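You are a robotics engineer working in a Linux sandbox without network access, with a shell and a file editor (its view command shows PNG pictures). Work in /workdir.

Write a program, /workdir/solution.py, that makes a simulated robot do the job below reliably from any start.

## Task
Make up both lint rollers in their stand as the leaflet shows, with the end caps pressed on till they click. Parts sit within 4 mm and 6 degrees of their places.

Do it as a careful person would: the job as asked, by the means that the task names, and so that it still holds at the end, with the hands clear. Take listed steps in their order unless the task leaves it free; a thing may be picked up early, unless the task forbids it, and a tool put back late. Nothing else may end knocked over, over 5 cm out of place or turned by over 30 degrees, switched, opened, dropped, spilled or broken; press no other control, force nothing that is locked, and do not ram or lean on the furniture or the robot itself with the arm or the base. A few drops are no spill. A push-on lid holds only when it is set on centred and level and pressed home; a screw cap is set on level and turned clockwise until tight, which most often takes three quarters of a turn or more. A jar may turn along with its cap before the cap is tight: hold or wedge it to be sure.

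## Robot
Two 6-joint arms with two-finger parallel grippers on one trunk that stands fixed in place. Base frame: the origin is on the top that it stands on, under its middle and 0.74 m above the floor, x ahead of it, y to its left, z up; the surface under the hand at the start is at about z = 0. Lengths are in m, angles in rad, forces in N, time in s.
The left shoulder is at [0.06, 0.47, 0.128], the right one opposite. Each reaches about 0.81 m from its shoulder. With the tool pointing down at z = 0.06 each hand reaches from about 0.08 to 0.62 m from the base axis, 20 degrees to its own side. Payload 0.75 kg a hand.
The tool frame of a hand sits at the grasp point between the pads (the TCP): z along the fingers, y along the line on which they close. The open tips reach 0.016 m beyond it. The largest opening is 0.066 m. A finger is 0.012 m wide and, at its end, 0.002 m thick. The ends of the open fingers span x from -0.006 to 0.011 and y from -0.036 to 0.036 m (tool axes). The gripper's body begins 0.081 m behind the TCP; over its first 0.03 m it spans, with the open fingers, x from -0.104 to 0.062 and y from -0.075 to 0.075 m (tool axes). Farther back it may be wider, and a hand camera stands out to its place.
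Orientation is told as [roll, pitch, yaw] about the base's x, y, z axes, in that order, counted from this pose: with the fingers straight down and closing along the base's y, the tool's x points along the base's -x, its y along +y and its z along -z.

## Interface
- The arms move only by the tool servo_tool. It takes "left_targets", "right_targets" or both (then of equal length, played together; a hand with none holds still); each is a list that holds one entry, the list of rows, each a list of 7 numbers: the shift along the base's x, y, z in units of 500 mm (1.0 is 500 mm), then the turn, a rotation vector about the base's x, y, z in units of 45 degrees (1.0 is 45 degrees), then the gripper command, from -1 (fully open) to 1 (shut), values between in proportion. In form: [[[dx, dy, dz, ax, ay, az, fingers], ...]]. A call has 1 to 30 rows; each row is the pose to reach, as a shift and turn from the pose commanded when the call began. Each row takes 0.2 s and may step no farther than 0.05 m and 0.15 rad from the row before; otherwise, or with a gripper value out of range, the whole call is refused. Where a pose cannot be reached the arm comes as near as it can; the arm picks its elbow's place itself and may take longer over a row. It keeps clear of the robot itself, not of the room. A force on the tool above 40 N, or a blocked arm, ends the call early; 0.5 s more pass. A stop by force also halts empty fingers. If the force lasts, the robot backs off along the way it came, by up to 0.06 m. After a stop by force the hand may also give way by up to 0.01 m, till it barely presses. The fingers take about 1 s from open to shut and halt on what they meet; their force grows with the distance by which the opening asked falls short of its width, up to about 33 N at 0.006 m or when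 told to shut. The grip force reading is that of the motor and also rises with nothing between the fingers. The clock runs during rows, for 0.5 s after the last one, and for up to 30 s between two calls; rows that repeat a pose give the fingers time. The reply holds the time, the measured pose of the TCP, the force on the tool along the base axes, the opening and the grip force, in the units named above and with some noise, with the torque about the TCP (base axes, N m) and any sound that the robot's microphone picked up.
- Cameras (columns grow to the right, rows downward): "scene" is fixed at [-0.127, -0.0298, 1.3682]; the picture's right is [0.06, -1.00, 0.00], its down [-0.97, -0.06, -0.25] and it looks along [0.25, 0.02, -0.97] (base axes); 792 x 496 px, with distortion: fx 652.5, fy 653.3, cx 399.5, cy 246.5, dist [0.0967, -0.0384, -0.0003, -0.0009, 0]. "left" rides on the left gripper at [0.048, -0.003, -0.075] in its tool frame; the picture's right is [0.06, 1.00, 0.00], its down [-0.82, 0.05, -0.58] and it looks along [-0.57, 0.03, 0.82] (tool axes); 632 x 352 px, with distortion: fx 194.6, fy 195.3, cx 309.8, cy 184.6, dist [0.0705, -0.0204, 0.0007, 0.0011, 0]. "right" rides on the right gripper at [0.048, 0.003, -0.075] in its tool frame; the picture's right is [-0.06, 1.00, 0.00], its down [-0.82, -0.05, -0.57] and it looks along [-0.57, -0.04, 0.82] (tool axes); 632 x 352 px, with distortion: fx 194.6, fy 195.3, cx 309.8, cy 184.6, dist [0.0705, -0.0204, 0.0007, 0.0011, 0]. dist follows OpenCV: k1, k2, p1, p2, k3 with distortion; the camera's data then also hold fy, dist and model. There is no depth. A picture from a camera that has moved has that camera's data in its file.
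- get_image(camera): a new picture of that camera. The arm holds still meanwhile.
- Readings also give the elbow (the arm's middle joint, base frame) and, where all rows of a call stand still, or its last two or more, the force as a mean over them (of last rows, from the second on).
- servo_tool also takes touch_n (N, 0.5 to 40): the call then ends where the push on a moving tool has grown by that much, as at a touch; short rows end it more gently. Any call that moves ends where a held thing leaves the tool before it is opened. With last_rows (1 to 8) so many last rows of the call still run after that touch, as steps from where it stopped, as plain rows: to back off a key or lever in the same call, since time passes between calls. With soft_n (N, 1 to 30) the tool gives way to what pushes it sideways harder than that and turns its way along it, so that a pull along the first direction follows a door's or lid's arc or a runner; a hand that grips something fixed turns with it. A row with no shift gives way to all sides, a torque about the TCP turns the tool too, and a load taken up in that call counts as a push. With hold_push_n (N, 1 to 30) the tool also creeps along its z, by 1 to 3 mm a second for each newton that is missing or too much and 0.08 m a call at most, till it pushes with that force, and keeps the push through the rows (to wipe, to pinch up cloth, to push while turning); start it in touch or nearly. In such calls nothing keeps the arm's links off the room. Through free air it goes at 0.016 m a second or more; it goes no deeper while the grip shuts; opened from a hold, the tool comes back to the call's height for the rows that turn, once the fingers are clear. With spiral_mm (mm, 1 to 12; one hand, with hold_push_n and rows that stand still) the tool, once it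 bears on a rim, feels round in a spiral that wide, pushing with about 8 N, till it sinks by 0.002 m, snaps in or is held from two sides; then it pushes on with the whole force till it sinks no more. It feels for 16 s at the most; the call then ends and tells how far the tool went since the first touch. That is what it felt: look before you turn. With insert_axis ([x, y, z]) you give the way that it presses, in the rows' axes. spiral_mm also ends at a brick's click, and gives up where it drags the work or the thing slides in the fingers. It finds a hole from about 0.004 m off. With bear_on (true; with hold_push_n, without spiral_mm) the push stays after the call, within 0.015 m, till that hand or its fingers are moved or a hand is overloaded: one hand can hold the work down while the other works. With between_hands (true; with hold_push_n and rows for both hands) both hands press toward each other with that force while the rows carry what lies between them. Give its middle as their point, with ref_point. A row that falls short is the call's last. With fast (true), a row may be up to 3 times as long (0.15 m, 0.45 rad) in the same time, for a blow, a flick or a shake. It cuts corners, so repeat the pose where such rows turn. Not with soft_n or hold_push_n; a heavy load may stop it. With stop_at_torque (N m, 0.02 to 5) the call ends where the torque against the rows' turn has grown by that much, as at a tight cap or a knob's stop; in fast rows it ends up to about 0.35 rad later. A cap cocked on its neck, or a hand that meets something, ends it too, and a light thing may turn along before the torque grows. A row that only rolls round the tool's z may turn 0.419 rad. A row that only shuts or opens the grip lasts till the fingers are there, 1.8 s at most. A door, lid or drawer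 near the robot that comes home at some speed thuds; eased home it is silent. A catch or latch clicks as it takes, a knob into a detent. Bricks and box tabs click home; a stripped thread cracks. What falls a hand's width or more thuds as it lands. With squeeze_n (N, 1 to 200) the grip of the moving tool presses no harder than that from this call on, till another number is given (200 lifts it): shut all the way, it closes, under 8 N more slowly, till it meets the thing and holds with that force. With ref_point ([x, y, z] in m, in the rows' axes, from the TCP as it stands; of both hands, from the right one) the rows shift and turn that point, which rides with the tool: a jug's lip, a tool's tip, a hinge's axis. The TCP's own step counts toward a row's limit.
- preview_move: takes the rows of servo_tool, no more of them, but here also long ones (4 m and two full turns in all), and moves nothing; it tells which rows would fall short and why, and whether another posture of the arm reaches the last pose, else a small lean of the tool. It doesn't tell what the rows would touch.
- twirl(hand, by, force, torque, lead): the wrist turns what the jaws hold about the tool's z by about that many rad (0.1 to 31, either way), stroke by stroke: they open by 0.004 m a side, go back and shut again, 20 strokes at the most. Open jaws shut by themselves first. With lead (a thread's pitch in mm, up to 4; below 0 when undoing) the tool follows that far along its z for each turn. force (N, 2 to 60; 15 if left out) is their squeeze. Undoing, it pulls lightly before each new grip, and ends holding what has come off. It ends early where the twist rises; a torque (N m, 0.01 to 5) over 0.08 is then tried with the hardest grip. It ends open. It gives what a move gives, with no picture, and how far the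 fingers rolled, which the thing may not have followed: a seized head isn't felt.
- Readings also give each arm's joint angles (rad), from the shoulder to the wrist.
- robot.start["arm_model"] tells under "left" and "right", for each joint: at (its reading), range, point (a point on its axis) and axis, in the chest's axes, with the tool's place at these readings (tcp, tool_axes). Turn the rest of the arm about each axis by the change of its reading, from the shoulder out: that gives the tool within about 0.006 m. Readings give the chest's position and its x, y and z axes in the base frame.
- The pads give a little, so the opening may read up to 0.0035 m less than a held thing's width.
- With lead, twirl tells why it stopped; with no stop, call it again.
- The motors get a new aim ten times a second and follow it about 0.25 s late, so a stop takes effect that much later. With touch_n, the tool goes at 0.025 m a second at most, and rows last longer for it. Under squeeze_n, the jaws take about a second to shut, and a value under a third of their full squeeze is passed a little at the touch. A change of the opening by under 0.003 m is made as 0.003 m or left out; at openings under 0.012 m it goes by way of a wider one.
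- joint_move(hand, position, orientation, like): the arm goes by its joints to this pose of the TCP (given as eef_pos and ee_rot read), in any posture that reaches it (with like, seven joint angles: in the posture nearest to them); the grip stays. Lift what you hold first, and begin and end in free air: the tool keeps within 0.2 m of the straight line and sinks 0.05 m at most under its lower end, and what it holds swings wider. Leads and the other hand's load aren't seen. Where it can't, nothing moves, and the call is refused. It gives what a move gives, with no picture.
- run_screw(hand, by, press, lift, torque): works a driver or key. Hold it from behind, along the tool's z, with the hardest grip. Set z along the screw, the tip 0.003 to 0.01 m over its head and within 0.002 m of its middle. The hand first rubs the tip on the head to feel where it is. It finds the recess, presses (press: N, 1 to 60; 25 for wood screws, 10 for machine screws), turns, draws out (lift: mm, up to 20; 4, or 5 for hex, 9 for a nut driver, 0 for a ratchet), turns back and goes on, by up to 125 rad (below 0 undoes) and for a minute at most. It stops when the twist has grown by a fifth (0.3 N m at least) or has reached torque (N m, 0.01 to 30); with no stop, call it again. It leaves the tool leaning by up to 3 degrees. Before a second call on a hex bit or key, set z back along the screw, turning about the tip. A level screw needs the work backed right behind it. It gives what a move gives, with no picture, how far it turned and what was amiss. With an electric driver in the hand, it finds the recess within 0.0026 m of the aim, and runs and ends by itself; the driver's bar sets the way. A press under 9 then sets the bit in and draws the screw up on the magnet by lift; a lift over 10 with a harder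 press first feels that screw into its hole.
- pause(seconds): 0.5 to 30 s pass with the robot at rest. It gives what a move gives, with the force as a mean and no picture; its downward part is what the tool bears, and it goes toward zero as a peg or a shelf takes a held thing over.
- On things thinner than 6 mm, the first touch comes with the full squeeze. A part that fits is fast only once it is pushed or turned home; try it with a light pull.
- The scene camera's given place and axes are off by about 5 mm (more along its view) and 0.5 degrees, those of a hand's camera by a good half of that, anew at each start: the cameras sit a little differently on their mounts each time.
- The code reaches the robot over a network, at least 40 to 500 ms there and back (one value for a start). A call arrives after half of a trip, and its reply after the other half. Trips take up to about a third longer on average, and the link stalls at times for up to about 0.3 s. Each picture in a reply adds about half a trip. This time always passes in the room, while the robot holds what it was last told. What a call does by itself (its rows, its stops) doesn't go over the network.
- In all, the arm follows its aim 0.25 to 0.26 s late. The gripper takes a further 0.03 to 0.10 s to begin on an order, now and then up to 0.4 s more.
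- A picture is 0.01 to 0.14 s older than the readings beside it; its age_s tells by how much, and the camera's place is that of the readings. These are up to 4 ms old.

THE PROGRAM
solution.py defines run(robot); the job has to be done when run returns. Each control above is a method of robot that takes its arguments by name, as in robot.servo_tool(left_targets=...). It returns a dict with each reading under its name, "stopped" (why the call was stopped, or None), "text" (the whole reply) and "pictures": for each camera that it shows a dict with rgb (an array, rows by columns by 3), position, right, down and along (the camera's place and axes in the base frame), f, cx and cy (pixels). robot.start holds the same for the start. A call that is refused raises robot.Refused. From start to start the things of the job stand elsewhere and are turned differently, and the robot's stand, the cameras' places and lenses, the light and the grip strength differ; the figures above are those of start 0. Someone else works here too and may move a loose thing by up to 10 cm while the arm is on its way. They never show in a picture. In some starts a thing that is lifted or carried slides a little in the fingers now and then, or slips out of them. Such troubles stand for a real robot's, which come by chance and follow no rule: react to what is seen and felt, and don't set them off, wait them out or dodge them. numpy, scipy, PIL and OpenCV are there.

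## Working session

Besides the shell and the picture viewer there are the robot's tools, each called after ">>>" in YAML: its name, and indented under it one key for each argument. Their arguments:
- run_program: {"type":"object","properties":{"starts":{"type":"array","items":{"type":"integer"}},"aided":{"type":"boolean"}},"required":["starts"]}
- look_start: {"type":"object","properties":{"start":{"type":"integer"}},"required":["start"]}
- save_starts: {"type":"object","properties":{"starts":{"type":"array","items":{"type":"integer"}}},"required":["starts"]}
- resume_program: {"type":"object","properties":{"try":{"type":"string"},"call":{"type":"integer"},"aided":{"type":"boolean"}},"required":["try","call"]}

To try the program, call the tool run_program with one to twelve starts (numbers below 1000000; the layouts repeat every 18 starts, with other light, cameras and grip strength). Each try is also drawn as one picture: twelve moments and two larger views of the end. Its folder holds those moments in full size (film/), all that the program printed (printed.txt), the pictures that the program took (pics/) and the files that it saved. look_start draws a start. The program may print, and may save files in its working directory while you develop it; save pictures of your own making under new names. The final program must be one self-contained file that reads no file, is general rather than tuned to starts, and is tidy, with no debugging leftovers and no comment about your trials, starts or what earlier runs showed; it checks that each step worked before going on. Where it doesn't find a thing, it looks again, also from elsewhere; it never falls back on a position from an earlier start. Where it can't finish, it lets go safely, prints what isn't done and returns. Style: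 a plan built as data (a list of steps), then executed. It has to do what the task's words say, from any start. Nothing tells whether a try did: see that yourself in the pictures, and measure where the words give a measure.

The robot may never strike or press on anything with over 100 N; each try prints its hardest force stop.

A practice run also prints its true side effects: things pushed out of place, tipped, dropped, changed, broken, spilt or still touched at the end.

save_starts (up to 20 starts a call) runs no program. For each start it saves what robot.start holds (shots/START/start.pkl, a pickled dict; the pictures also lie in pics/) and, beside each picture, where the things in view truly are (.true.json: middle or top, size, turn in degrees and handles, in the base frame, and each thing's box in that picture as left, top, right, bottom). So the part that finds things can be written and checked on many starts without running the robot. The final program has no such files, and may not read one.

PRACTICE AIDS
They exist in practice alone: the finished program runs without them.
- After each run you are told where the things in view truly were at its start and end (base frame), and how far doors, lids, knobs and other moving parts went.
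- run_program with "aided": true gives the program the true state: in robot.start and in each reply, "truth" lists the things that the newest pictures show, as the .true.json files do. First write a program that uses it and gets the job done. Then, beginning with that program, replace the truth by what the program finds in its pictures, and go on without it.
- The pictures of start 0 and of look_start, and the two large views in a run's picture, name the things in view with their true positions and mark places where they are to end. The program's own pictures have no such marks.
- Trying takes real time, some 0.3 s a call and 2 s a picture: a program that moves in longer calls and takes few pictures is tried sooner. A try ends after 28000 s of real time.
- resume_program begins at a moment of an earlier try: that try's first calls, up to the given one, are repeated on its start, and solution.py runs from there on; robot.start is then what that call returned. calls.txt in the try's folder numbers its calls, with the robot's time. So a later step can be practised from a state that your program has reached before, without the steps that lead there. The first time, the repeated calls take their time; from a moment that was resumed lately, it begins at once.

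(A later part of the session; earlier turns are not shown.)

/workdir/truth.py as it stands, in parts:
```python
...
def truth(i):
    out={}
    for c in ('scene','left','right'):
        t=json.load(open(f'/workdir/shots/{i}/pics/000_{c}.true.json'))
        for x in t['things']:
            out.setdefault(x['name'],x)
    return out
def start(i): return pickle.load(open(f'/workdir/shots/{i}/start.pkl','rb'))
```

```bash
cd /workdir
cat > src/kin.py <<'E'
import numpy as np, cv2
from scipy.spatial.transform import Rotation as Rot
X, Y, Z = np.eye(3)
SIDE = {"left": 1.0, "right": -1.0}
UPPER, UPPER_SKEW, FORE, WRIST = np.hypot(0.3, 0.06), np.arctan2(0.06, 0.3), 0.3, 0.1997
FINGERS_DOWN = np.diag([-1.0, 1.0, -1.0])
LINK_TO_TOOL = np.array([[0, 0, 1.0], [0, 1, 0], [-1, 0, 0]])
LOW = np.array([-3.054, -1.815, 0.035, -3.054, -1.833, -3.054])
HIGH = np.array([3.054, 1.222, 3.107, 3.054, 2.199, 3.054])
def unit(v): 
    v=np.asarray(v,float); return v/np.linalg.norm(v,axis=-1,keepdims=True)
def rot(v): return cv2.Rodrigues(np.asarray(v,float))[0]
def rotvec(R): return Rot.from_matrix(R).as_rotvec()
def pose(R,p):
    T=np.eye(4); T[:3,:3]=R; T[:3,3]=p; return T
def inv(T): return pose(T[:3,:3].T,-T[:3,:3].T@T[:3,3])
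def shoulder(h): return np.array([0.06,0.47*SIDE[h],0.128])
def fk(h,q):
    Rw=rot(Z*q[0]); Rf=Rw@rot(Y*(q[1]+q[2]-np.pi/2))
    w=shoulder(h)+Rw@rot(Y*q[1])@[0.06,0,0.3]+Rf[:,0]*FORE
    R=Rf@rot(X*q[3])@rot(Y*q[4])@rot(X*q[5])@LINK_TO_TOOL
    return pose(R,w+R[:,2]*WRIST)
def ik(h,T,near=None):
    w=T[:3,3]-T[:3,2]*WRIST-shoulder(h)
    d=np.linalg.norm(w); c=(d*d-UPPER**2-FORE**2)/(2*UPPER*FORE)
    if abs(c)>1: return None
    bend=np.arccos(c); q0=np.arctan2(w[1],w[0])
    q1=np.arctan2(np.hypot(w[0],w[1]),w[2])-np.arctan2(FORE*np.sin(bend),UPPER+FORE*c)-UPPER_SKEW
    q2=bend+UPPER_SKEW
    M=(rot(Z*q0)@rot(Y*(q1+q2-np.pi/2))).T@T[:3,:3]@LINK_TO_TOOL.T
    out=[]
    for s in (1,-1):
        out.append(np.array([q0,q1,q2,np.arctan2(s*M[1,0],-s*M[2,0]),s*np.arccos(np.clip(M[0,0],-1,1)),np.arctan2(s*M[0,1],s*M[0,2])]))
    if near is None: near=np.zeros(6)
    return min(out,key=lambda q:np.abs(q-near)[3:].sum())
def read_q(r,h):
    a=r[h+'_joint angles']; s=-SIDE[h]
    return np.array([s*a[0],a[1],a[3],s*a[4],a[5],s*a[6]])
def like(h,q):
    s=-SIDE[h]; return [float(v) for v in (s*q[0],q[1],0,q[2],s*q[3],q[4],s*q[5])]
def read_T(r,h): return pose(Rot.from_euler('xyz',r[h+'_ee_rot']).as_matrix()@FINGERS_DOWN,r[h+'_eef_pos'])
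def rpy(R): return [float(v) for v in Rot.from_matrix(R@FINGERS_DOWN).as_euler('xyz')]
def toolR(yaw,pitch,roll=0): return rot(Z*yaw)@rot(Y*pitch)@rot(X*roll)@LINK_TO_TOOL
def camT(p): return pose(np.column_stack([p['right'],p['down'],p['along']]),p['position'])
E
python3 -c "
import sys; sys.path.insert(0,'src')
from kin import *; from truth import *
np.set_printoptions(precision=4,suppress=True,linewidth=150)
for i in (0,6,14,3):
  s=start(i)
  for h in SIDE:
    a=s['arm_model'][h]; r={h+'_joint angles':a['at']}
    q=read_q(r,h); T=fk(h,q); Tr=read_T(s,h)
    print(T[:3,3]-Tr[:3,3], T[:3,3]-a['tcp']-Z*.128, rotvec(T[:3,:3]@Tr[:3,:3].T), ik(h,Tr)-q)
    C=inv(Tr)@camT(s['pictures'][h]); print('   ',C[:3].T.ravel(), [s['pictures'][h][k] for k in ('f','fy','cx','cy','dist')])
q=read_q({'left_joint angles':[1.131, -0.108, 0.0, 1.95, -0.531, 0.939, 0.735]},'left'); T=fk('left',q); print(T[:3,3],rpy(T[:3,:3]))
print([ (start(i)['pictures']['scene']['cx'],start(i)['pictures']['scene']['dist'][0]) for i in range(18)])
for i in range(18): print(i,start(i)['left_eef_pos'],start(i)['right_eef_pos'],np.array(truth(i)['lint roller leaflet']['centre'])-truth(i)['roller stand']['centre'],truth(i)['lint roller leaflet']['yaw'])
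print(truth(4)['small washing tub'])
"
```

```text
[ 0.0002 -0.0003 -0.    ] [ 0.0002 -0.0003 -0.    ] [ 0.0003  0.0001 -0.0011] [ 0.0003 -0.0014  0.0018 -0.0002 -0.0007 -0.0009]
    [ 0.0594  0.9982 -0.0007 -0.8168  0.0481 -0.5747 -0.5737  0.0347  0.8183  0.0479 -0.004  -0.0755] [194.6, 195.3, 309.8, 184.6, array([ 0.0705, -0.0204,  0.0007,  0.0011,  0.    ])]
[ 0.0001  0.0005 -0.0001] [ 0.0002  0.0004 -0.0001] [-0.0011  0.0013  0.0009] [-0.0001 -0.0033  0.0047 -0.0006 -0.003   0.0006]
    [-0.0598  0.9982  0.0009 -0.8176 -0.0485 -0.5738 -0.5728 -0.0351  0.819   0.0471  0.003  -0.0755] [194.6, 195.3, 309.8, 184.6, array([ 0.0705, -0.0204,  0.0007,  0.0011,  0.    ])]
[ 0.0004 -0.0002 -0.    ] [ 0.0003 -0.0002 -0.0001] [ 0.0001  0.0015 -0.0013] [-0.0003 -0.0026  0.0034  0.0005 -0.0022 -0.0016]
    [ 0.0578  0.9983  0.0003 -0.8171  0.0476 -0.5746 -0.5736  0.033   0.8184  0.0477 -0.0023 -0.0743] [194.6, 195.3, 309.8, 184.6, array([ 0.0705, -0.0204,  0.0007,  0.0011,  0.    ])]
[ 0.0003  0.0004 -0.0003] [ 0.0001  0.0004 -0.0002] [-0.0002  0.0006  0.0012] [ 0.0003 -0.0022  0.0024 -0.0005 -0.0008  0.0014]
    [-0.0607  0.9982  0.0004 -0.8165 -0.0495 -0.5752 -0.5741 -0.0352  0.8181  0.0473  0.002  -0.0756] [194.6, 195.3, 309.8, 184.6, array([ 0.0705, -0.0204,  0.0007,  0.0011,  0.    ])]
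[ 0.0003 -0.0002 -0.0002] [ 0.0002 -0.0004 -0.0001] [0.0007 0.0012 0.0002] [-0.0005 -0.0021  0.0023  0.0005 -0.0015 -0.0001]
    [ 0.061   0.9981 -0.0013 -0.8165  0.0492 -0.5752 -0.5741  0.0362  0.818   0.0479 -0.0017 -0.0755] [194.6, 195.3, 309.8, 184.6, array([ 0.0705, -0.0204,  0.0007,  0.0011,  0.    ])]
[ 0.0003 -0.      0.0002] [0.0003 0.0001 0.0001] [ 0.0006  0.0017 -0.    ] [ 0.0005 -0.0024  0.0032 -0.0006 -0.0025  0.0004]
    [-0.0605  0.9982 -0.0015 -0.8164 -0.0503 -0.5752 -0.5742 -0.0335  0.818   0.0478  0.0024 -0.0757] [194.6, 195.3, 309.8, 184.6, array([ 0.0705, -0.0204,  0.0007,  0.0011,  0.    ])]
[ 0.0004 -0.0004  0.0001] [ 0.0002 -0.0004 -0.0001] [ 0.0013  0.0013 -0.0009] [-0.0004 -0.0038  0.0061  0.0002 -0.0041 -0.0012]
    [ 0.0596  0.9983 -0.0026 -0.8175  0.0472 -0.574  -0.5729  0.0363  0.8188  0.0457 -0.0028 -0.076 ] [194.6, 195.3, 309.8, 184.6, array([ 0.0705, -0.0204,  0.0007,  0.0011,  0.    ])]
[ 0.      0.0004 -0.0003] [ 0.0001  0.0003 -0.0002] [-0.0006  0.0012  0.0005] [-0.0003 -0.0022  0.0022 -0.0006 -0.0012  0.    ]
    [-0.0603  0.9982 -0.0008 -0.8174 -0.0498 -0.5739 -0.5729 -0.0339  0.8189  0.0482  0.0036 -0.0755] [194.6, 195.3, 309.8, 184.6, array([ 0.0705, -0.0204,  0.0007,  0.0011,  0.    ])]
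[0.3011 0.1494 0.1869] [0.21144507428318332, -0.5595277469861095, -0.6969922513254381]
[(399.5, np.float64(0.0967)), (399.5, np.float64(0.0967)), (399.5, np.float64(0.0967)), (399.5, np.float64(0.0967)), (399.5, np.float64(0.0967)), (399.5, np.float64(0.0967)), (399.5, np.float64(0.0967)), (399.5, np.float64(0.0967)), (399.5, np.float64(0.0967)), (399.5, np.float64(0.0967)), (399.5, np.float64(0.0967)), (399.5, np.float64(0.0967)), (399.5, np.float64(0.0967)), (399.5, np.float64(0.0967)), (399.5, np.float64(0.0967)), (399.5, np.float64(0.0967)), (399.5, np.float64(0.0967)), (399.5, np.float64(0.0967))]
0 [0.3547, 0.2229, 0.2386] [0.2776, -0.0845, 0.2841] [ 0.257 -0.002  0.102] -89.0
1 [0.3121, 0.1679, 0.2581] [0.3444, -0.0818, 0.2366] [0.266 0.018 0.102] -89.0
2 [0.3271, 0.1367, 0.2378] [0.3323, -0.1219, 0.2374] [ 0.257 -0.005  0.102] -90.0
3 [0.3336, 0.1195, 0.2368] [0.3264, -0.1386, 0.2739] [0.266 0.002 0.102] -91.0
4 [0.3113, 0.1696, 0.2381] [0.3427, -0.0879, 0.2375] [0.262 0.043 0.102] -91.0
5 [0.3247, 0.142, 0.2378] [0.2743, -0.0941, 0.2882] [ 0.264 -0.061  0.102] -91.0
6 [0.4174, 0.3144, 0.2381] [0.2767, -0.086, 0.286] [0.27  0.    0.102] -90.0
7 [0.3096, 0.3565, 0.3028] [0.2894, -0.0201, 0.2366] [0.257 0.022 0.102] -89.0
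8 [0.3475, 0.0702, 0.2366] [0.3157, -0.275, 0.3168] [0.27  0.    0.102] -90.0
9 [0.3093, 0.173, 0.2382] [0.3512, -0.0453, 0.2369] [0.266 0.016 0.102] -90.0
10 [0.2903, 0.2038, 0.3089] [0.3372, -0.1075, 0.2375] [0.27  0.    0.102] -90.0
11 [0.3275, 0.1354, 0.2371] [0.3364, -0.1095, 0.237] [0.26  0.033 0.102] -89.0
12 [0.3352, 0.116, 0.2697] [0.3105, -0.1703, 0.2377] [0.27  0.    0.102] -90.0
13 [0.334, 0.1196, 0.2373] [0.3233, -0.145, 0.2783] [0.261 0.015 0.102] -88.0
14 [0.3259, 0.1403, 0.2795] [0.3966, -0.4705, 0.2741] [ 0.267 -0.058  0.102] -89.0
15 [0.2862, 0.0504, 0.2764] [0.3261, -0.2617, 0.2784] [ 0.265 -0.024  0.102] -90.0
16 [0.3197, 0.1532, 0.2385] [0.3266, -0.1374, 0.2726] [0.261 0.006 0.102] -88.0
17 [0.3212, 0.1509, 0.2762] [0.3197, -0.1528, 0.2634] [0.27  0.    0.102] -90.0
{'name': 'small washing tub', 'centre': [0.44, -0.452, 0.045], 'size': [0.175, 0.235, 0.09], 'yaw': 90.0, 'tilt': 0, 'foot_top_z': [0.0, 0.09], 'box': [526, 283, 658, 397]}
```

```bash
cd /workdir; python3 -c "import matplotlib; print(matplotlib.__version__)"; python3 -c "import numba" ; python3 -c "import torch"; python3 -c "import mujoco"; pip list 2>/dev/null | head -40; python3 -c "
import sys,re; sys.path.insert(0,'src')
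from kin import *
np.set_printoptions(precision=1,suppress=True,linewidth=150)
p=np.array([0.3547,0.2229,0.24]); q0=ik('left',pose(FINGERS_DOWN,p))
for l in open('runs/003_start0/printed.txt'):
    m=re.match(r'(\d) (-?1) \S+ (\[.*?\]) (\[.*?\]) (\[.*?\]) (\[.*?\])',l)
    if m:
        p[int(m[1])]+=int(m[2])*.001
        qc=ik('left',pose(FINGERS_DOWN,p)); q=read_q({'left_joint angles':eval(m[6])},'left')
        print(m[1],m[2],(qc-q0)*1000,(q-qc)*1000)
print((read_q({'left_joint angles':[0.84, 0.045, 0.0, 1.651, 0.002, 1.485, 0.838]},'left')-ik('left',pose(FINGERS_DOWN,[.3,.2,.2])))*1000)
"
```

```text
0 1 [ 1.7  2.7 -3.4  0.   0.8  1.7] [-1.9  5.8 -1.3  2.   4.   0.1]
0 1 [ 3.3  5.3 -6.8  0.   1.5  3.3] [-0.6  3.1  2.1  2.   3.2  1.4]
0 1 [  5.    8.  -10.3   0.    2.3   5. ] [-2.2  0.5 -2.5  2.   8.4 -0.2]
0 1 [  6.6  10.7 -13.8   0.    3.1   6.6] [-1.9 -2.2 -3.   2.   8.6 -1.9]
0 1 [  8.3  13.4 -17.2   0.    3.9   8.3] [-3.5  0.1 -6.5  2.  11.8 -1.5]
0 1 [  9.9  16.  -20.7   0.    4.7   9.9] [-3.1 -2.6 -3.   2.  11.  -1.1]
0 1 [ 11.5  18.7 -24.2   0.    5.5  11.5] [-2.8 -5.3 -1.5  2.  10.2 -1.8]
0 1 [ 13.2  21.4 -27.8   0.    6.3  13.2] [-4.4 -3.   2.   2.   9.4 -3.4]
0 -1 [ 11.5  18.7 -24.2   0.    5.5  11.5] [-2.8 -0.3 -2.5  2.  10.2 -1.8]
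0 -1 [  9.9  16.  -20.7   0.    4.7   9.9] [-0.1  2.4 -6.   2.  11.  -0.1]
0 -1 [  8.3  13.4 -17.2   0.    3.9   8.3] [ 1.5  5.1 -9.5  2.  11.8  1.5]
0 -1 [  6.6  10.7 -13.8   0.    3.1   6.6] [  2.1   9.8 -10.    2.   12.6   3.1]
0 -1 [  5.    8.  -10.3   0.    2.3   5. ] [ 1.8 12.5 -8.5  2.  13.4  1.8]
0 -1 [ 3.3  5.3 -6.8  0.   1.5  3.3] [  3.4  13.1 -11.9   2.   14.2   3.4]
0 -1 [ 1.7  2.7 -3.4  0.   0.8  1.7] [  1.1  15.8 -13.3   2.   15.    3.1]
0 -1 [0. 0. 0. 0. 0. 0.] [  2.8  18.5 -14.8   2.   15.7   4.8]
1 1 [ 2.  -2.2  2.8  0.  -0.6  2. ] [  0.8  20.7 -12.6   2.   12.3   2.8]
1 1 [ 4.  -4.4  5.7  0.  -1.3  4. ] [ -1.2  22.9 -13.5   2.   13.    0.8]
1 1 [ 6.  -6.6  8.5  0.  -1.9  6. ] [ -3.2  25.1 -16.3   2.   13.6  -1.2]
1 1 [ 8.  -8.8 11.3  0.  -2.5  8. ] [ -1.3  27.3 -16.1   2.   14.2  -1.3]
1 1 [ 10.  -11.   14.1   0.   -3.1  10. ] [ -1.3  27.5 -16.9   2.   14.8  -1.3]
1 1 [ 12.1 -13.2  16.9   0.   -3.7  12.1] [ -2.3  29.7 -19.6   2.   15.4  -0.3]
1 1 [ 14.1 -15.4  19.6   0.   -4.3  14.1] [ -4.3  31.9 -18.4   2.   16.   -2.3]
1 1 [ 16.2 -17.6  22.4   0.   -4.8  16.2] [ -2.4  34.  -18.2   2.   16.5  -0.4]
1 -1 [ 14.1 -15.4  19.6   0.   -4.3  14.1] [ -0.3  29.9 -15.4   2.   16.   -0.3]
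1 -1 [ 12.1 -13.2  16.9   0.   -3.7  12.1] [  1.7  27.7 -10.6   2.   15.4   1.7]
1 -1 [ 10.  -11.   14.1   0.   -3.1  10. ] [-0.3 25.5 -7.9  2.  14.8  1.7]
1 -1 [ 8.  -8.8 11.3  0.  -2.5  8. ] [ 1.7 23.3 -5.1  2.  13.2  3.7]
1 -1 [ 6.  -6.6  8.5  0.  -1.9  6. ] [ 2.8 20.1 -2.3  2.  12.6  2.8]
1 -1 [ 4.  -4.4  5.7  0.  -1.3  4. ] [ 0.8 17.9 -1.5  2.  12.   2.8]
1 -1 [ 2.  -2.2  2.8  0.  -0.6  2. ] [ 2.8 15.7  1.4  2.  11.3  4.8]
1 -1 [0. 0. 0. 0. 0. 0.] [ 2.8 13.5  4.2  2.  10.7  2.8]
2 1 [ 0.   0.2 -3.6  0.   3.4  0. ] [ 1.8 13.2  2.8  2.   7.3  2.8]
2 1 [ 0.   0.4 -7.2  0.   6.8  0. ] [ 1.8 13.   4.5  2.   3.9  2.8]
2 1 [  0.    0.7 -10.9   0.   10.2   0. ] [ 1.8 12.8 -0.9  2.   7.5  2.8]
2 1 [  0.    0.9 -14.5   0.   13.6   0. ] [ 1.8 12.5  1.8  2.   7.1  2.8]
2 1 [  0.    1.2 -18.2   0.   17.    0. ] [ 1.8 12.3 -3.5  2.   8.7  2.8]
2 1 [  0.    1.5 -21.9   0.   20.5   0. ] [ 1.8 12.  -1.8  2.   7.2  2.8]
2 1 [  0.    1.7 -25.6   0.   23.9   0. ] [ 1.8 11.7  1.9  2.   5.8  2.8]
2 1 [  0.    2.  -29.4   0.   27.3   0. ] [ 1.8 11.4 -2.4  2.   7.4  2.8]
2 -1 [  0.    1.7 -25.6   0.   23.9   0. ] [ 1.8 11.7 -6.1  2.  10.8  2.8]
2 -1 [  0.    1.5 -21.9   0.   20.5   0. ] [ 1.8 12.  -9.8  2.  14.2  2.8]
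2 -1 [  0.    1.2 -18.2   0.   17.    0. ] [  1.8  12.3 -13.5   2.   15.7   1.8]
2 -1 [  0.    0.9 -14.5   0.   13.6   0. ] [  1.8  12.5 -17.2   2.   19.1   1.8]
2 -1 [  0.    0.7 -10.9   0.   10.2   0. ] [  1.8  12.8 -19.9   2.   17.5   1.8]
2 -1 [ 0.   0.4 -7.2  0.   6.8  0. ] [ -0.2  13.  -18.5   2.   15.9   1.8]
2 -1 [ 0.   0.2 -3.6  0.   3.4  0. ] [ -0.2  13.2 -16.2   2.   15.3   1.8]
2 -1 [0. 0. 0. 0. 0. 0.] [ -0.2  13.5 -14.8   2.   15.7   1.8]
[ 4.2 36.5 -4.1 -2.   6.9  6.2]Traceback (most recent call last):
  File "<string>", line 1, in <module>
    import matplotlib; print(matplotlib.__version__)
    ^^^^^^^^^^^^^^^^^
ModuleNotFoundError: No module named 'matplotlib'
Traceback (most recent call last):
  File "<string>", line 1, in <module>
    import numba
ModuleNotFoundError: No module named 'numba'
Traceback (most recent call last):
  File "<string>", line 1, in <module>
    import torch
ModuleNotFoundError: No module named 'torch'
```

```bash
cd /workdir; cat > src/harness.py <<'E'
import pickle, numpy as np, cv2
class Rec:
    """records calls + replies; pictures are kept as png bytes"""
    def __init__(s,robot):
        s.r=robot; s.Refused=robot.Refused; s.start=robot.start; s.f=open('log.pkl','wb'); s.n=0; s.put('start',{},robot.start)
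    def put(s,name,kw,r):
        r=dict(r); r['pictures']={c:{**p,'rgb':cv2.imencode('.png',p['rgb'])[1]} for c,p in r.get('pictures',{}).items()}
        pickle.dump((name,kw,r),s.f); s.f.flush()
    def note(s,**kw): s.put('note',kw,{})
    def __getattr__(s,name):
        def call(**kw):
            r=getattr(s.r,name)(**kw); s.n+=1; s.put(name,kw,r); return r
        return call
def load(run):
    out=[]
    with open(f'/workdir/runs/{run}/log.pkl','rb') as f:
        while True:
            try: e=pickle.load(f)
            except EOFError: return out
            for p in e[2]['pictures'].values(): p['rgb']=cv2.imdecode(p['rgb'],1)
            out.append(e)
E
cat > src/simple.py <<'E'
from kin import *
class Arms:
    def __init__(s,robot):
        s.robot=robot; s.r=robot.start; s.grip={h:-1.0 for h in SIDE}
        s.q={}
        for h in SIDE:
            T=read_T(s.r,h); T[:3,:3]=FINGERS_DOWN; T[2,3]+=0.01
            s.r=robot.joint_move(hand=h,position=T[:3,3].tolist(),orientation=rpy(T[:3,:3]))
            s.q[h]=ik(h,T)
    def go(s,step=0.12,kw={},**goal):
        n=1
        for h,q in goal.items():
            while True:
                Ts=[fk(h,s.q[h]+(q-s.q[h])*k/n) for k in range(n+1)]
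                if all(np.linalg.norm(a[:3,3]-b[:3,3])<step/4 and np.linalg.norm(rotvec(a[:3,:3]@b[:3,:3].T))<step for a,b in zip(Ts,Ts[1:])) and np.abs(q-s.q[h]).max()/n<step*1.3: break
                n+=1
        q0=dict(s.q)
        for i in range(0,n,30):
            args={}
            for h,q in goal.items():
                T0=fk(h,s.q[h]); rows=[]
                for k in range(i+1,min(n,i+30)+1):
                    s.q[h]=q0[h]+(q-q0[h])*k/n; T=fk(h,s.q[h])
                    rows.append([*((T[:3,3]-T0[:3,3])/0.5).tolist(),*(rotvec(T[:3,:3]@T0[:3,:3].T)/(np.pi/4)).tolist(),s.grip[h]])
                args[h+'_targets']=[rows]
            s.r=s.robot.servo_tool(**args,**kw)
            s.robot.note(qc=dict(s.q))
            if s.r['stopped']: print('STOP',s.r['stopped']); break
        return s.r
E
cat > solution.py <<'E'
import sys; sys.path.insert(0,'/workdir/src')
from simple import *
from harness import Rec
D=np.radians
def run(robot):
    robot=Rec(robot); A=Arms(robot); rng=np.random.default_rng(0)
    def Q(h,p,yaw,pitch,roll=0):
        q=ik(h,pose(toolR(D(yaw),D(pitch),D(roll)),p),A.q[h]); assert q is not None and (q>LOW).all() and (q<HIGH).all(),(h,p,q); return q
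    L=[((.25,.2,.25),0,90),((.22,.169,.09),0,90),((.30,.169,.09),0,90),((.36,.169,.09),0,90),((.33,.2,.2),0,90),((.39,.306,.15),0,100),((.25,.25,.2),0,90),((.16,.263,.15),-50,100),((.265,.01,.18),-50,90),((.265,.01,.10),-50,90),
       ((.25,.1,.2),-60,45),((.22,.08,.25),-60,30),((.22,.08,.25),-60,10),((.22,.08,.25),-90,45),((.2,.15,.3),-30,45),((.25,.25,.25),-40,120),((.3,.3,.3),-30,100),((.2,.2,.25),-60,60,150),((.2,.2,.25),-60,60,-100),((.2,.2,.25),-60,60)]
    R=[((.25,-.2,.25),0,90),((.23,-.2,.15),0,90),((.31,-.21,.11),0,90),((.34,-.21,.11),0,90),((.28,-.2,.2),0,90),((.279,-.32,.19),0,100),((.25,-.2,.2),0,90),((.17,-.04,.12),70,95),((.25,-.22,.22),50,90),((.25,-.25,.25),50,70),
       ((.25,-.12,.2),60,45),((.22,-.1,.25),60,30),((.26,-.04,.2),60,45),((.24,-.08,.25),90,20),((.2,-.15,.3),30,45),((.25,-.25,.25),40,120),((.3,-.3,.3),30,100),((.2,-.2,.25),60,60,-150),((.2,-.2,.25),60,60,100),((.2,-.2,.25),60,60)]
    for i,(l,r) in enumerate(zip(L,R)):
        g=dict(left=Q('left',*l),right=Q('right',*r))
        A.go(**g)
        for h in SIDE: print(i,h,np.round((read_q(A.r,h)-A.q[h])*1000))
        for h in SIDE: robot.get_image(camera=h)
        if i>=10 or i in (0,4):
            s=rng.choice([-1,1],6)
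            for sg in (1,-1):
                A.go(step=0.05,**{h:g[h]+sg*s*0.07 for h in SIDE}); A.go(step=0.05,**g)
                if i in (10,14):
                    for h in SIDE: robot.get_image(camera=h)
        if i in (12,16): robot.get_image(camera='scene')
E
```

```text
(no output)
```

>>> run_program:
  starts: [0,18]
  aided: true

```text
start 0: the program ran to its end; ended at 140 s after 120 calls; force stops 0; side effects: none; picture: runs/004_start0/film.png
truly, at the start (base frame, m): pink roller handle middle [0.262, -0.231, 0.03], turned -90.0 degrees; short sticky roll middle [0.17, -0.04, 0.04], turned 31.0 degrees; white roller handle middle [0.267, 0.169, 0.037], turned -90.0 degrees; blue spool middle [0.397, 0.306, 0.059], turned -71.0 degrees; long sticky roll middle [0.158, 0.263, 0.058], turned -158.0 degrees; clear roller cover middle [0.279, -0.32, 0.073], turned -107.0 degrees; pink end cap middle [0.166, 0.027, 0.016], turned -60.0 degrees; white end cap middle [0.215, 0.106, 0.016], turned -172.0 degrees; roller stand middle [0.265, -0.032, 0.031], turned -90.0 degrees; red felt board middle [0.265, -0.032, 0.019], turned -90.0 degrees; lint roller leaflet middle [0.522, -0.034, 0.133], turned -89.0 degrees
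truly, at the end (base frame, m): pink roller handle middle [0.262, -0.231, 0.03], turned -90.0 degrees; short sticky roll middle [0.17, -0.04, 0.04], turned 31.0 degrees; white roller handle middle [0.267, 0.169, 0.037], turned -90.0 degrees; blue spool middle [0.397, 0.306, 0.059], turned -71.0 degrees; long sticky roll middle [0.158, 0.263, 0.058], turned -158.0 degrees; clear roller cover middle [0.279, -0.32, 0.073], turned -107.0 degrees; pink end cap middle [0.166, 0.027, 0.016], turned -60.0 degrees; white end cap middle [0.215, 0.106, 0.016], turned -172.0 degrees; roller stand middle [0.265, -0.032, 0.031], turned -90.0 degrees; red felt board middle [0.265, -0.032, 0.019], turned -90.0 degrees; lint roller leaflet middle [0.522, -0.034, 0.133], turned -89.0 degrees
0 left [-2. 34. -3. -0.  2. -0.]
0 right [ 2. 34. -4.  0.  6. -2.]
1 left [  2. -16.  12.   2.   5.   3.]
1 right [-5.  1. -4.  3.  5. -4.]
2 left [-3. -4. 19.  2. -8. -1.]
2 right [10. -4. 19.  3.  5.  7.]
3 left [ -2.   2.  20.   2. -12.   0.]
3 right [ 4. -2. 15.  3. -3.  2.]
4 left [  0.  37.  14.   2. -10.   1.]
4 right [-11.  29.  14.   2.  -4. -13.]
5 left [ 2. -3.  4.  5. -2.  7.]
5 right [ 4. 24.  6. -7. -6. -2.]
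6 left [ 8. 29. -2. -7.  4. 10.]
6 right [-3. -5. 17.  3. 11. -5.]
7 left [ 4. 20. -2.  4.  5. -3.]
7 right [-1. -3. 21. -1.  1. 10.]
8 left [ 5.  6. 14. -5. -1.  3.]
8 right [ 2. 32. -2. -2. -6. -1.]
9 left [ 4.  2.  4. -2.  3.  3.]
9 right [-1. 25. -1. -2.  9.  2.]
10 left [-5. 36. -9. -0. 18. -4.]
10 right [-11.   0.  -7.  16.  17. -23.]
11 left [  7.  29.   1. -27.   3.  28.]
11 right [  2.  25.  -5.  10.  12. -10.]
12 left [ 5.  1. -8. -6. 18. 10.]
12 right [ 0.  0. 15.  4. -5. -8.]
13 left [-6.  2. 14.  3. -7. -3.]
13 right [-1. 29. -0.  4.  5. -7.]
14 left [ 11.  31.  10. -17.  -8.  13.]
14 right [-4. 31.  8. -0. -8.  4.]
15 left [-1.  1. 10.  4. -5. -2.]
15 right [-1. -1. 15. -3. -9. -0.]
16 left [-13.  42.   5.  -1.   5.  -8.]
16 right [11. 33. 12.  0.  7. 10.]
STOP stopped in row 24 (left hand): the arm was blocked (upper arm on something outside); the commanded pose is now the measured one
17 left [ 111.  115. -121.   -9.  183. -536.]
17 right [-110.  105. -125.   16.  183.  520.]
STOP stopped in row 3 (left hand): the arm was blocked (upper arm on something outside); the commanded pose is now the measured one
STOP stopped in row 28 (left hand): the arm was blocked (upper arm on something outside); the commanded pose is now the measured one
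18 left [ 462.   35.   98. -535. -145.  562.]
18 right [ -12.  -66.  142.  -31. -272.  158.]
STOP stopped in row 9 (left hand): the arm was blocked (upper arm on something outside); the commanded pose is now the measured one
STOP stopped in row 3 (left hand): the arm was blocked (upper arm on something outside); the commanded pose is now the measured one
19 left [ 469.  435. -556. -512.  560. 1150.]
19 right [-457.  243. -387.  720.  400. -700.]

start 18: the program ran to its end; ended at 137 s after 120 calls; force stops 0; side effects: none; picture: runs/004_start18/film.png
truly, at the start (base frame, m): pink roller handle middle [0.262, -0.231, 0.03], turned -90.0 degrees; short sticky roll middle [0.17, -0.04, 0.04], turned 31.0 degrees; white roller handle middle [0.267, 0.169, 0.037], turned -90.0 degrees; blue spool middle [0.397, 0.306, 0.059], turned -71.0 degrees; long sticky roll middle [0.158, 0.263, 0.058], turned -158.0 degrees; clear roller cover middle [0.279, -0.32, 0.073], turned -107.0 degrees; pink end cap middle [0.166, 0.027, 0.016], turned -60.0 degrees; white end cap middle [0.215, 0.106, 0.016], turned -172.0 degrees; lint roller leaflet middle [0.522, -0.034, 0.133], turned -89.0 degrees; roller stand middle [0.265, -0.032, 0.031], turned -90.0 degrees; red felt board middle [0.265, -0.032, 0.019], turned -90.0 degrees
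truly, at the end (base frame, m): pink roller handle middle [0.262, -0.231, 0.03], turned -90.0 degrees; short sticky roll middle [0.17, -0.04, 0.04], turned 31.0 degrees; white roller handle middle [0.267, 0.169, 0.037], turned -90.0 degrees; blue spool middle [0.397, 0.306, 0.059], turned -71.0 degrees; long sticky roll middle [0.158, 0.263, 0.058], turned -158.0 degrees; clear roller cover middle [0.279, -0.32, 0.073], turned -107.0 degrees; pink end cap middle [0.166, 0.027, 0.016], turned -60.0 degrees; white end cap middle [0.215, 0.106, 0.016], turned -172.0 degrees; roller stand middle [0.265, -0.032, 0.031], turned -90.0 degrees; red felt board middle [0.265, -0.032, 0.019], turned -90.0 degrees; lint roller leaflet middle [0.522, -0.034, 0.133], turned -89.0 degrees; pink t-shirt middle [0.334, -0.556, 0.041], its own corners (two of the hem, then the upper outer ends) [[0.415, -0.56, 0.006], [0.329, -0.579, 0.006], [0.313, -0.474, 0.015], [0.392, -0.615, 0.01]], the middle of its top edge [0.239, -0.503, 0.006], 16% lying open; small washing tub middle [0.34, -0.552, 0.045], turned 90.0 degrees
0 left [ 5. 38. -6. -3.  4.  5.]
0 right [ 4. 36. -6.  2.  6.  2.]
1 left [ 3. -0.  2. -0. -2.  3.]
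1 right [-11.   8. -15.   5.  17. -14.]
2 left [-8. -0. 15. -0. -7. -8.]
2 right [ 3.  3. 10.  3. 11. -0.]
3 left [-9. -5. 16. -0. -3. -9.]
3 right [ 1.  5.  8.  3.  3. -3.]
4 left [-4. 36. 14. -0. -8. -4.]
4 right [-2. 41. 11.  3. -6. -4.]
5 left [-3. -1.  4.  3. -6.  2.]
5 right [ 9. 26. -4. -3.  1. 11.]
6 left [ 8. 34. -9. -5.  7.  6.]
6 right [-10.   2.  15.   5.   6. -12.]
7 left [  2.  38. -12.   2.   3.  -8.]
7 right [ 4.  6. 11. -1.  4. 12.]
8 left [  5.  24. -11.  -2.   4.   5.]
8 right [ 8. 27. -2.  0. -0.  4.]
9 left [  5.  20. -33.  -2.  24.   5.]
9 right [ 8. 25. -4. -7. 11.  7.]
10 left [-5. 36. -4.  2.  9. -9.]
10 right [ -8.   3.  -9.  11.  17. -12.]
11 left [  9.  34.  -3. -18.  -0.  23.]
11 right [ -3.  23.  -0.  14.  10. -13.]
12 left [ -2.   1.  -4. -18.   9.  18.]
12 right [ 3.  2. 13. -3. -3.  4.]
13 left [-3. -3. 17.  3. -2. -3.]
13 right [-1. 32. -1.  2.  2. -8.]
14 left [  9.  28.  10. -14.  -8.  13.]
14 right [ -9.  22.  19.   3. -11.  -1.]
15 left [ -1.  -2.  19.   8. -12.   2.]
15 right [ 4.  1.  8. -6. -9.  3.]
16 left [-2. 29. 14. -1. 10.  2.]
16 right [ 2. 33. 10.  1.  5. -4.]
STOP stopped in row 24 (left hand): the arm was blocked (upper arm on something outside); the commanded pose is now the measured one
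17 left [ 106.  115. -123.   -9.  180. -509.]
17 right [ -99.  100. -114.    9.  173.  511.]
STOP stopped in row 3 (left hand): the arm was blocked (upper arm on something outside); the commanded pose is now the measured one
STOP stopped in row 28 (left hand): the arm was blocked (upper arm on something outside); the commanded pose is now the measured one
18 left [ 447.   42.   91. -522. -136.  603.]
18 right [ -22.  -61.  140.   -6. -267.   89.]
STOP stopped in row 9 (left hand): the arm was blocked (upper arm on something outside); the commanded pose is now the measured one
STOP stopped in row 4 (left hand): the arm was blocked (upper arm on something outside); the commanded pose is now the measured one
19 left [ 378.  232.  -46. -269.    7.  880.]
19 right [-152.   66.   57.  296. -124. -754.]
```

```bash
cd /workdir; ls runs; df -h . | tail -1
```

```text
002_start6
003_start0
004_start0
004_start18
/dev/vda        252G  1.5G   80G   2% /
```

View /workdir/runs/004_start0/film.png

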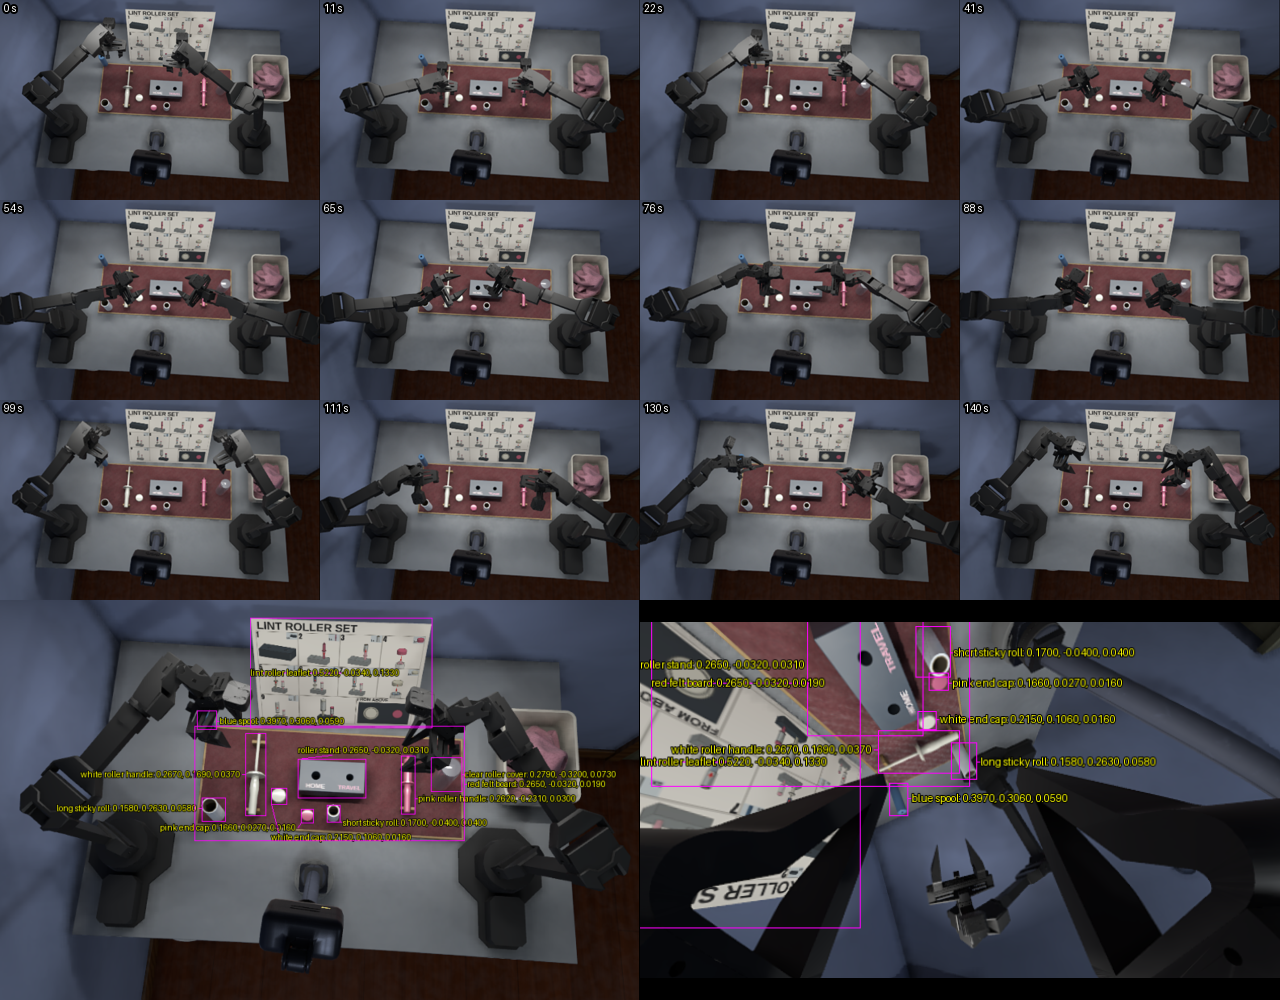

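```bash
cd /workdir; cat > src/viz.py <<'E'
import numpy as np, cv2
def sheet(ims,name,cols=3,scale=1.0,labels=None,gamma=1.0):
    ims=[cv2.resize(np.ascontiguousarray(i),None,fx=scale,fy=scale,interpolation=cv2.INTER_AREA if scale<1 else cv2.INTER_CUBIC) for i in ims]
    h=max(i.shape[0] for i in ims); w=max(i.shape[1] for i in ims); rows=-(-len(ims)//cols)
    W=np.zeros((h*rows,w*cols,3),np.uint8)
    for k,i in enumerate(ims):
        if i.ndim==2: i=np.dstack([i]*3)
        i=(255*(i/255)**gamma).astype(np.uint8)
        cv2.putText(i,str(labels[k] if labels else k),(3,14),0,0.5,(255,255,0),1)
        W[k//cols*h:k//cols*h+i.shape[0],k%cols*w:k%cols*w+i.shape[1]]=i
    cv2.imwrite(f'/workdir/pics/{name}.png',W[...,::-1])
E
python3 -c "
import sys; sys.path.insert(0,'src')
from harness import *; from viz import *; from kin import *
L=load('004_start0')
for n,k,r in L:
    if r.get('stopped'): print(r['left_joint angles'],r['left_elbow'],r['left_ft_force'])
P=[(k['camera'],r['pictures'][k['camera']]) for n,k,r in L if n=='get_image']
ims=[p['rgb'] for c,p in P if c!='scene']
sel=[2,3,6,7,10,11,14,15,18,20,21,26,27,28,29]
sheet([ims[i] for i in sel],'a',3,labels=sel)
"
```

```text
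[1.004, -0.4, 0.0, 1.95, -0.03, 1.246, -2.005] [0.0268, 0.5219, 0.4279] [-2.5, 4.9, -8.4]
[1.012, -0.398, 0.0, 1.963, -0.005, 1.236, -1.993] [0.0268, 0.5219, 0.4281] [-1.9, 7.1, -8.1]
[0.653, -0.48, 0.0, 2.169, 0.496, 0.918, 0.435] [-0.0079, 0.522, 0.4221] [4.0, -0.5, -0.5]
[0.653, -0.48, 0.0, 2.218, 0.408, 0.869, 0.826] [-0.0079, 0.522, 0.4221] [-4.6, 2.7, -6.9]
[0.644, -0.483, 0.0, 2.107, 0.7, 0.796, 0.367] [-0.0089, 0.522, 0.4211] [-3.4, 2.1, -6.5]
```

View /workdir/pics/a.png

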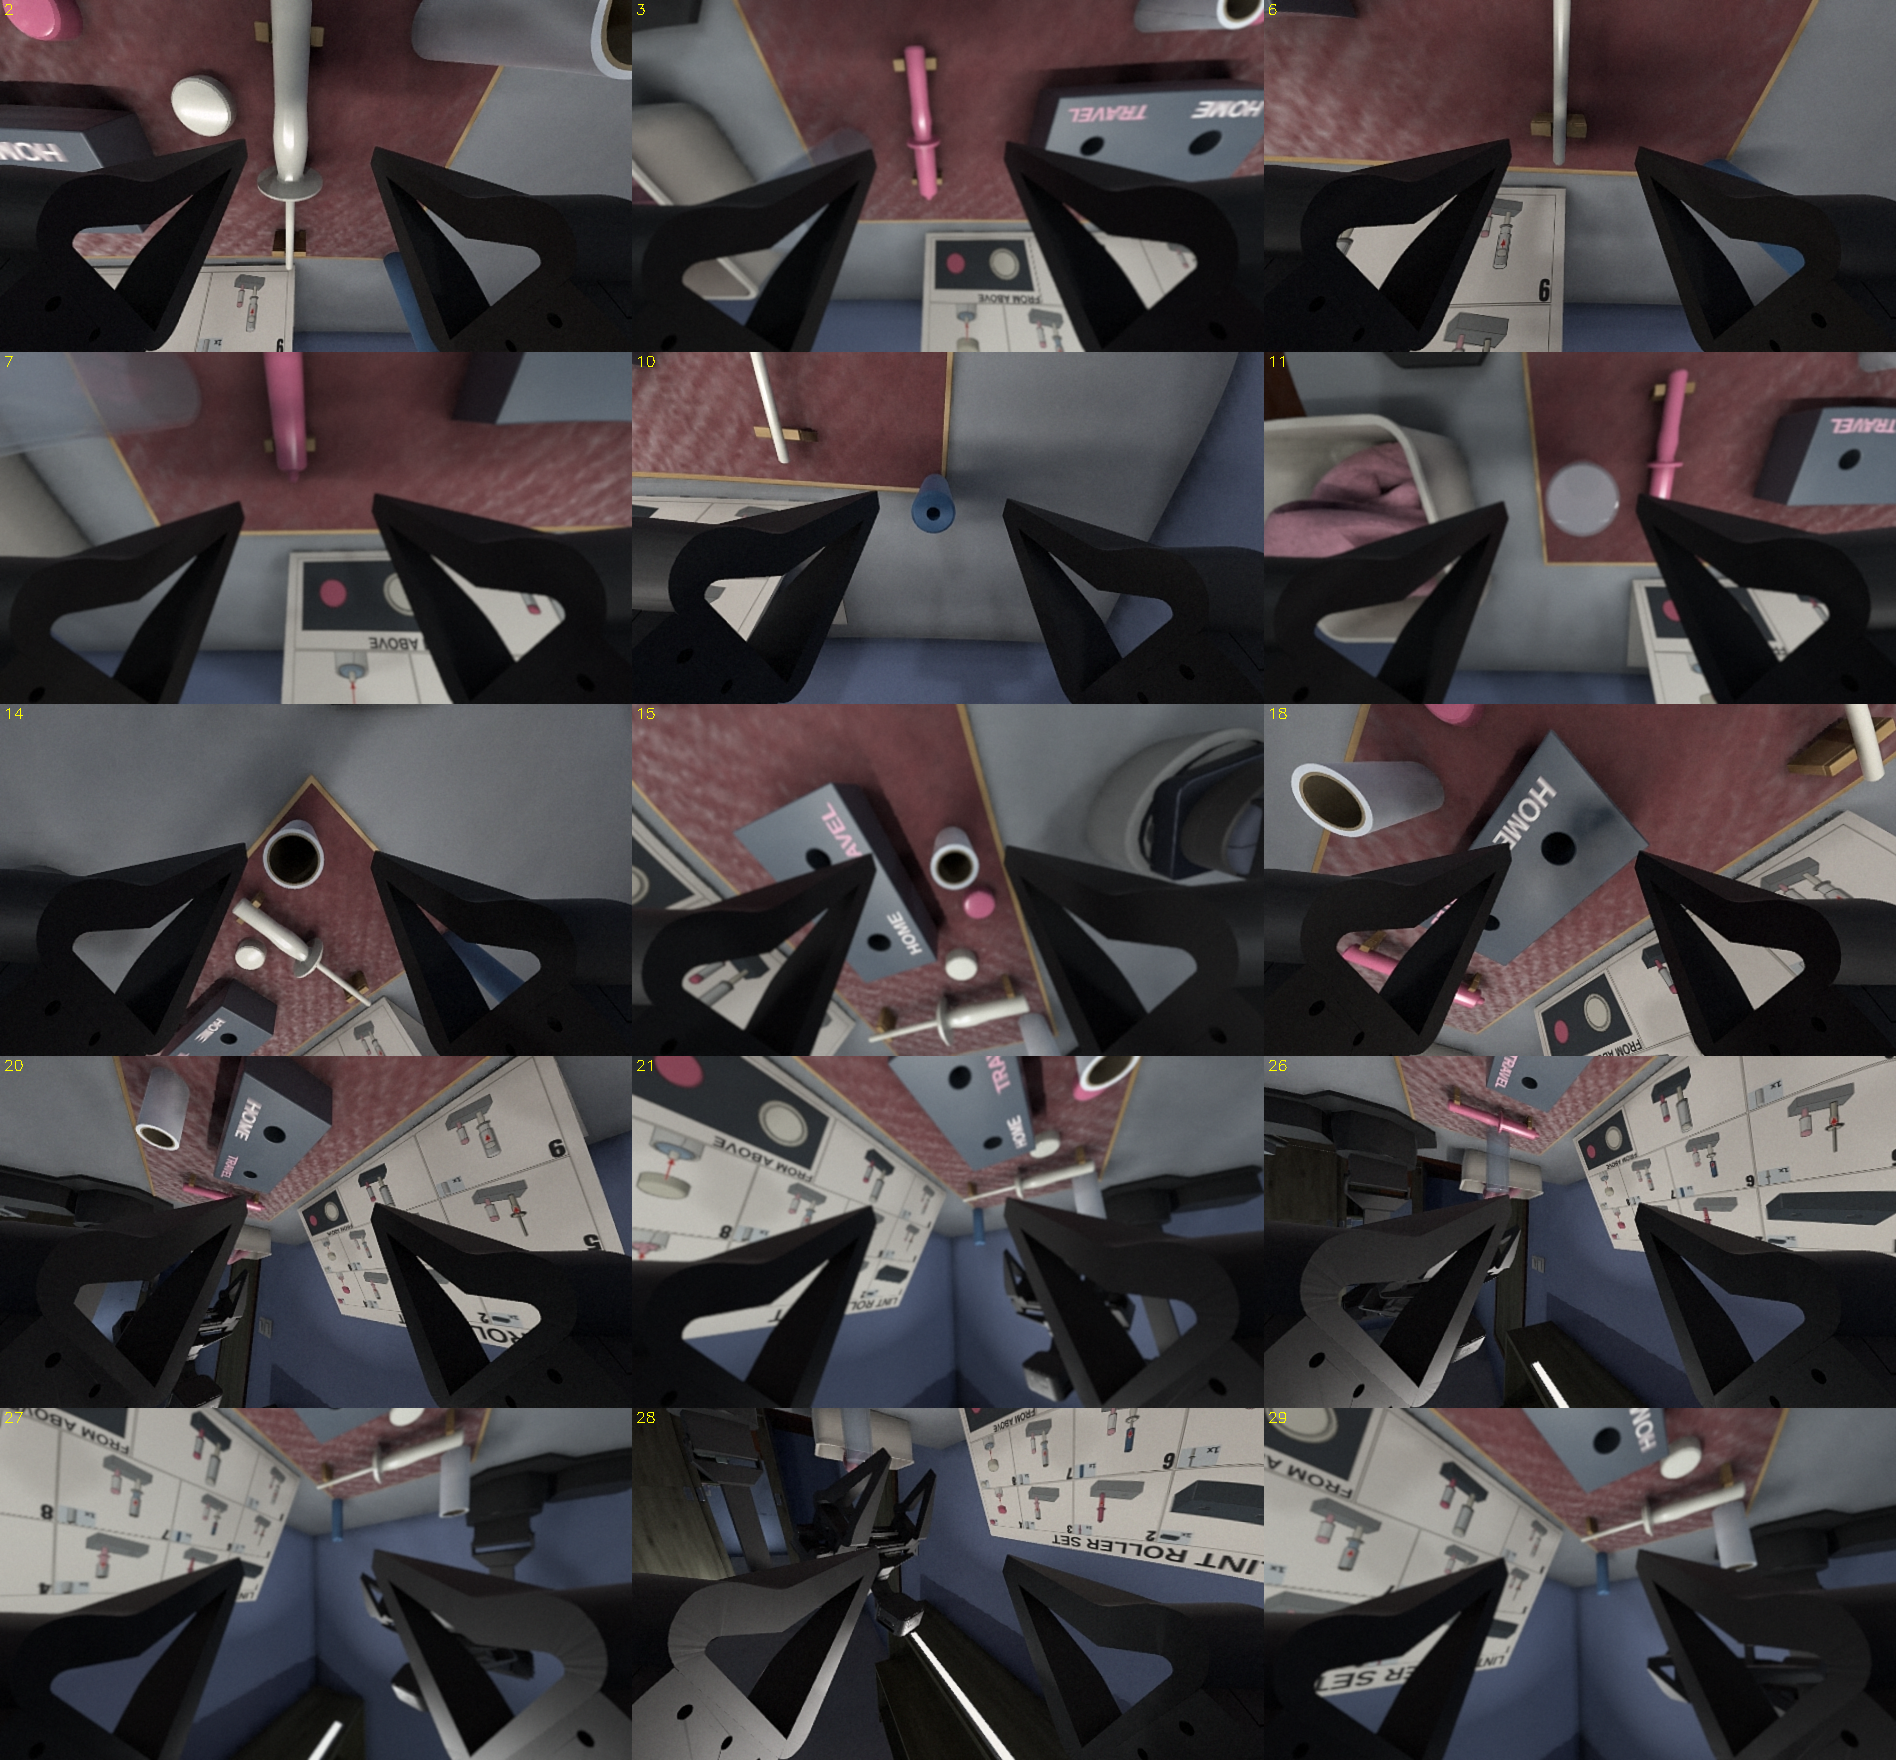

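```bash
cd /workdir; cat >> src/kin.py <<'E'
def project(p,P,T=None):
    T=camT(p) if T is None else T
    c=(np.asarray(P,float)-T[:3,3])@T[:3,:3]; x=c[...,0]/c[...,2]; y=c[...,1]/c[...,2]
    k1,k2,p1,p2,_=p['dist']; r=x*x+y*y; g=1+k1*r+k2*r*r
    return np.stack([p['f']*(x*g+2*p1*x*y+p2*(r+2*x*x))+p['cx'],p['fy']*(y*g+p1*(r+2*y*y)+2*p2*x*y)+p['cy']],-1)
def onz(p,uv,z=0,T=None):
    T=camT(p) if T is None else T
    K=np.array([[p['f'],0,p['cx']],[0,p['fy'],p['cy']],[0,0,1]])
    n=cv2.undistortPoints(np.array(uv,float).reshape(-1,1,2),K,np.array(p['dist'])).reshape(-1,2)
    d=np.c_[n,np.ones(len(n))]@T[:3,:3].T
    return T[:3,3]+d*((z-T[2,3])/d[:,2:])
E
python3 -c "
import sys; sys.path.insert(0,'src')
from harness import *; from viz import *; from kin import *; from truth import *
np.set_printoptions(precision=3,suppress=True,linewidth=150)
for run in ('004_start0','004_start18'):
  L=load(run)
  E=np.array([r['left_elbow'] for n,k,r in L if 'left_elbow' in r]); print(E[np.argsort(-E[:,1])[:22:3]]); print([r['left_elbow'] for n,k,r in L if r.get('stopped')])
p=start(0)['pictures']['scene']
print(onz(p,[(90,414),(149,52),(693,78),(716,450)]))
p=start(3)['pictures']['scene']
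print(onz(p,[(93,472),(108,108),(625,67),(705,411)]))
P=[r['pictures']['scene'] for n,k,r in L if n=='get_image' and k['camera']=='scene']
ims=[p['rgb'] for p in P]+[cv2.imread('runs/004_start0/film/'+f)[...,::-1] for f in sorted(__import__('os').listdir('runs/004_start0/film'))[-2:]]
sheet(ims,'a',2,gamma=.7)
"
```

```text
[[ 0.06   0.53   0.428]
 [-0.008  0.522  0.422]
 [ 0.027  0.522  0.428]
 [ 0.029  0.518  0.429]
 [ 0.057  0.513  0.431]
 [ 0.037  0.504  0.431]
 [ 0.051  0.502  0.432]
 [ 0.052  0.497  0.433]]
[[0.0268, 0.5219, 0.4279], [0.0268, 0.5219, 0.4281], [-0.0079, 0.522, 0.4221], [-0.0079, 0.522, 0.4221], [-0.0089, 0.522, 0.4211]]
[[ 0.059  0.53   0.428]
 [-0.006  0.522  0.422]
 [-0.006  0.522  0.422]
 [ 0.031  0.517  0.429]
 [ 0.057  0.51   0.431]
 [ 0.037  0.505  0.431]
 [ 0.051  0.502  0.432]
 [ 0.052  0.496  0.433]]
[[0.0271, 0.522, 0.428], [0.028, 0.522, 0.4279], [-0.0058, 0.522, 0.4219], [-0.0058, 0.522, 0.4219], [-0.0058, 0.522, 0.4219]]
[[-0.159  0.584  0.   ]
 [ 0.644  0.595  0.   ]
 [ 0.658 -0.645  0.   ]
 [-0.148 -0.652  0.   ]]
[[-0.049  0.642  0.   ]
 [ 0.76   0.648  0.   ]
 [ 0.758 -0.583  0.   ]
 [-0.048 -0.585  0.   ]]
```

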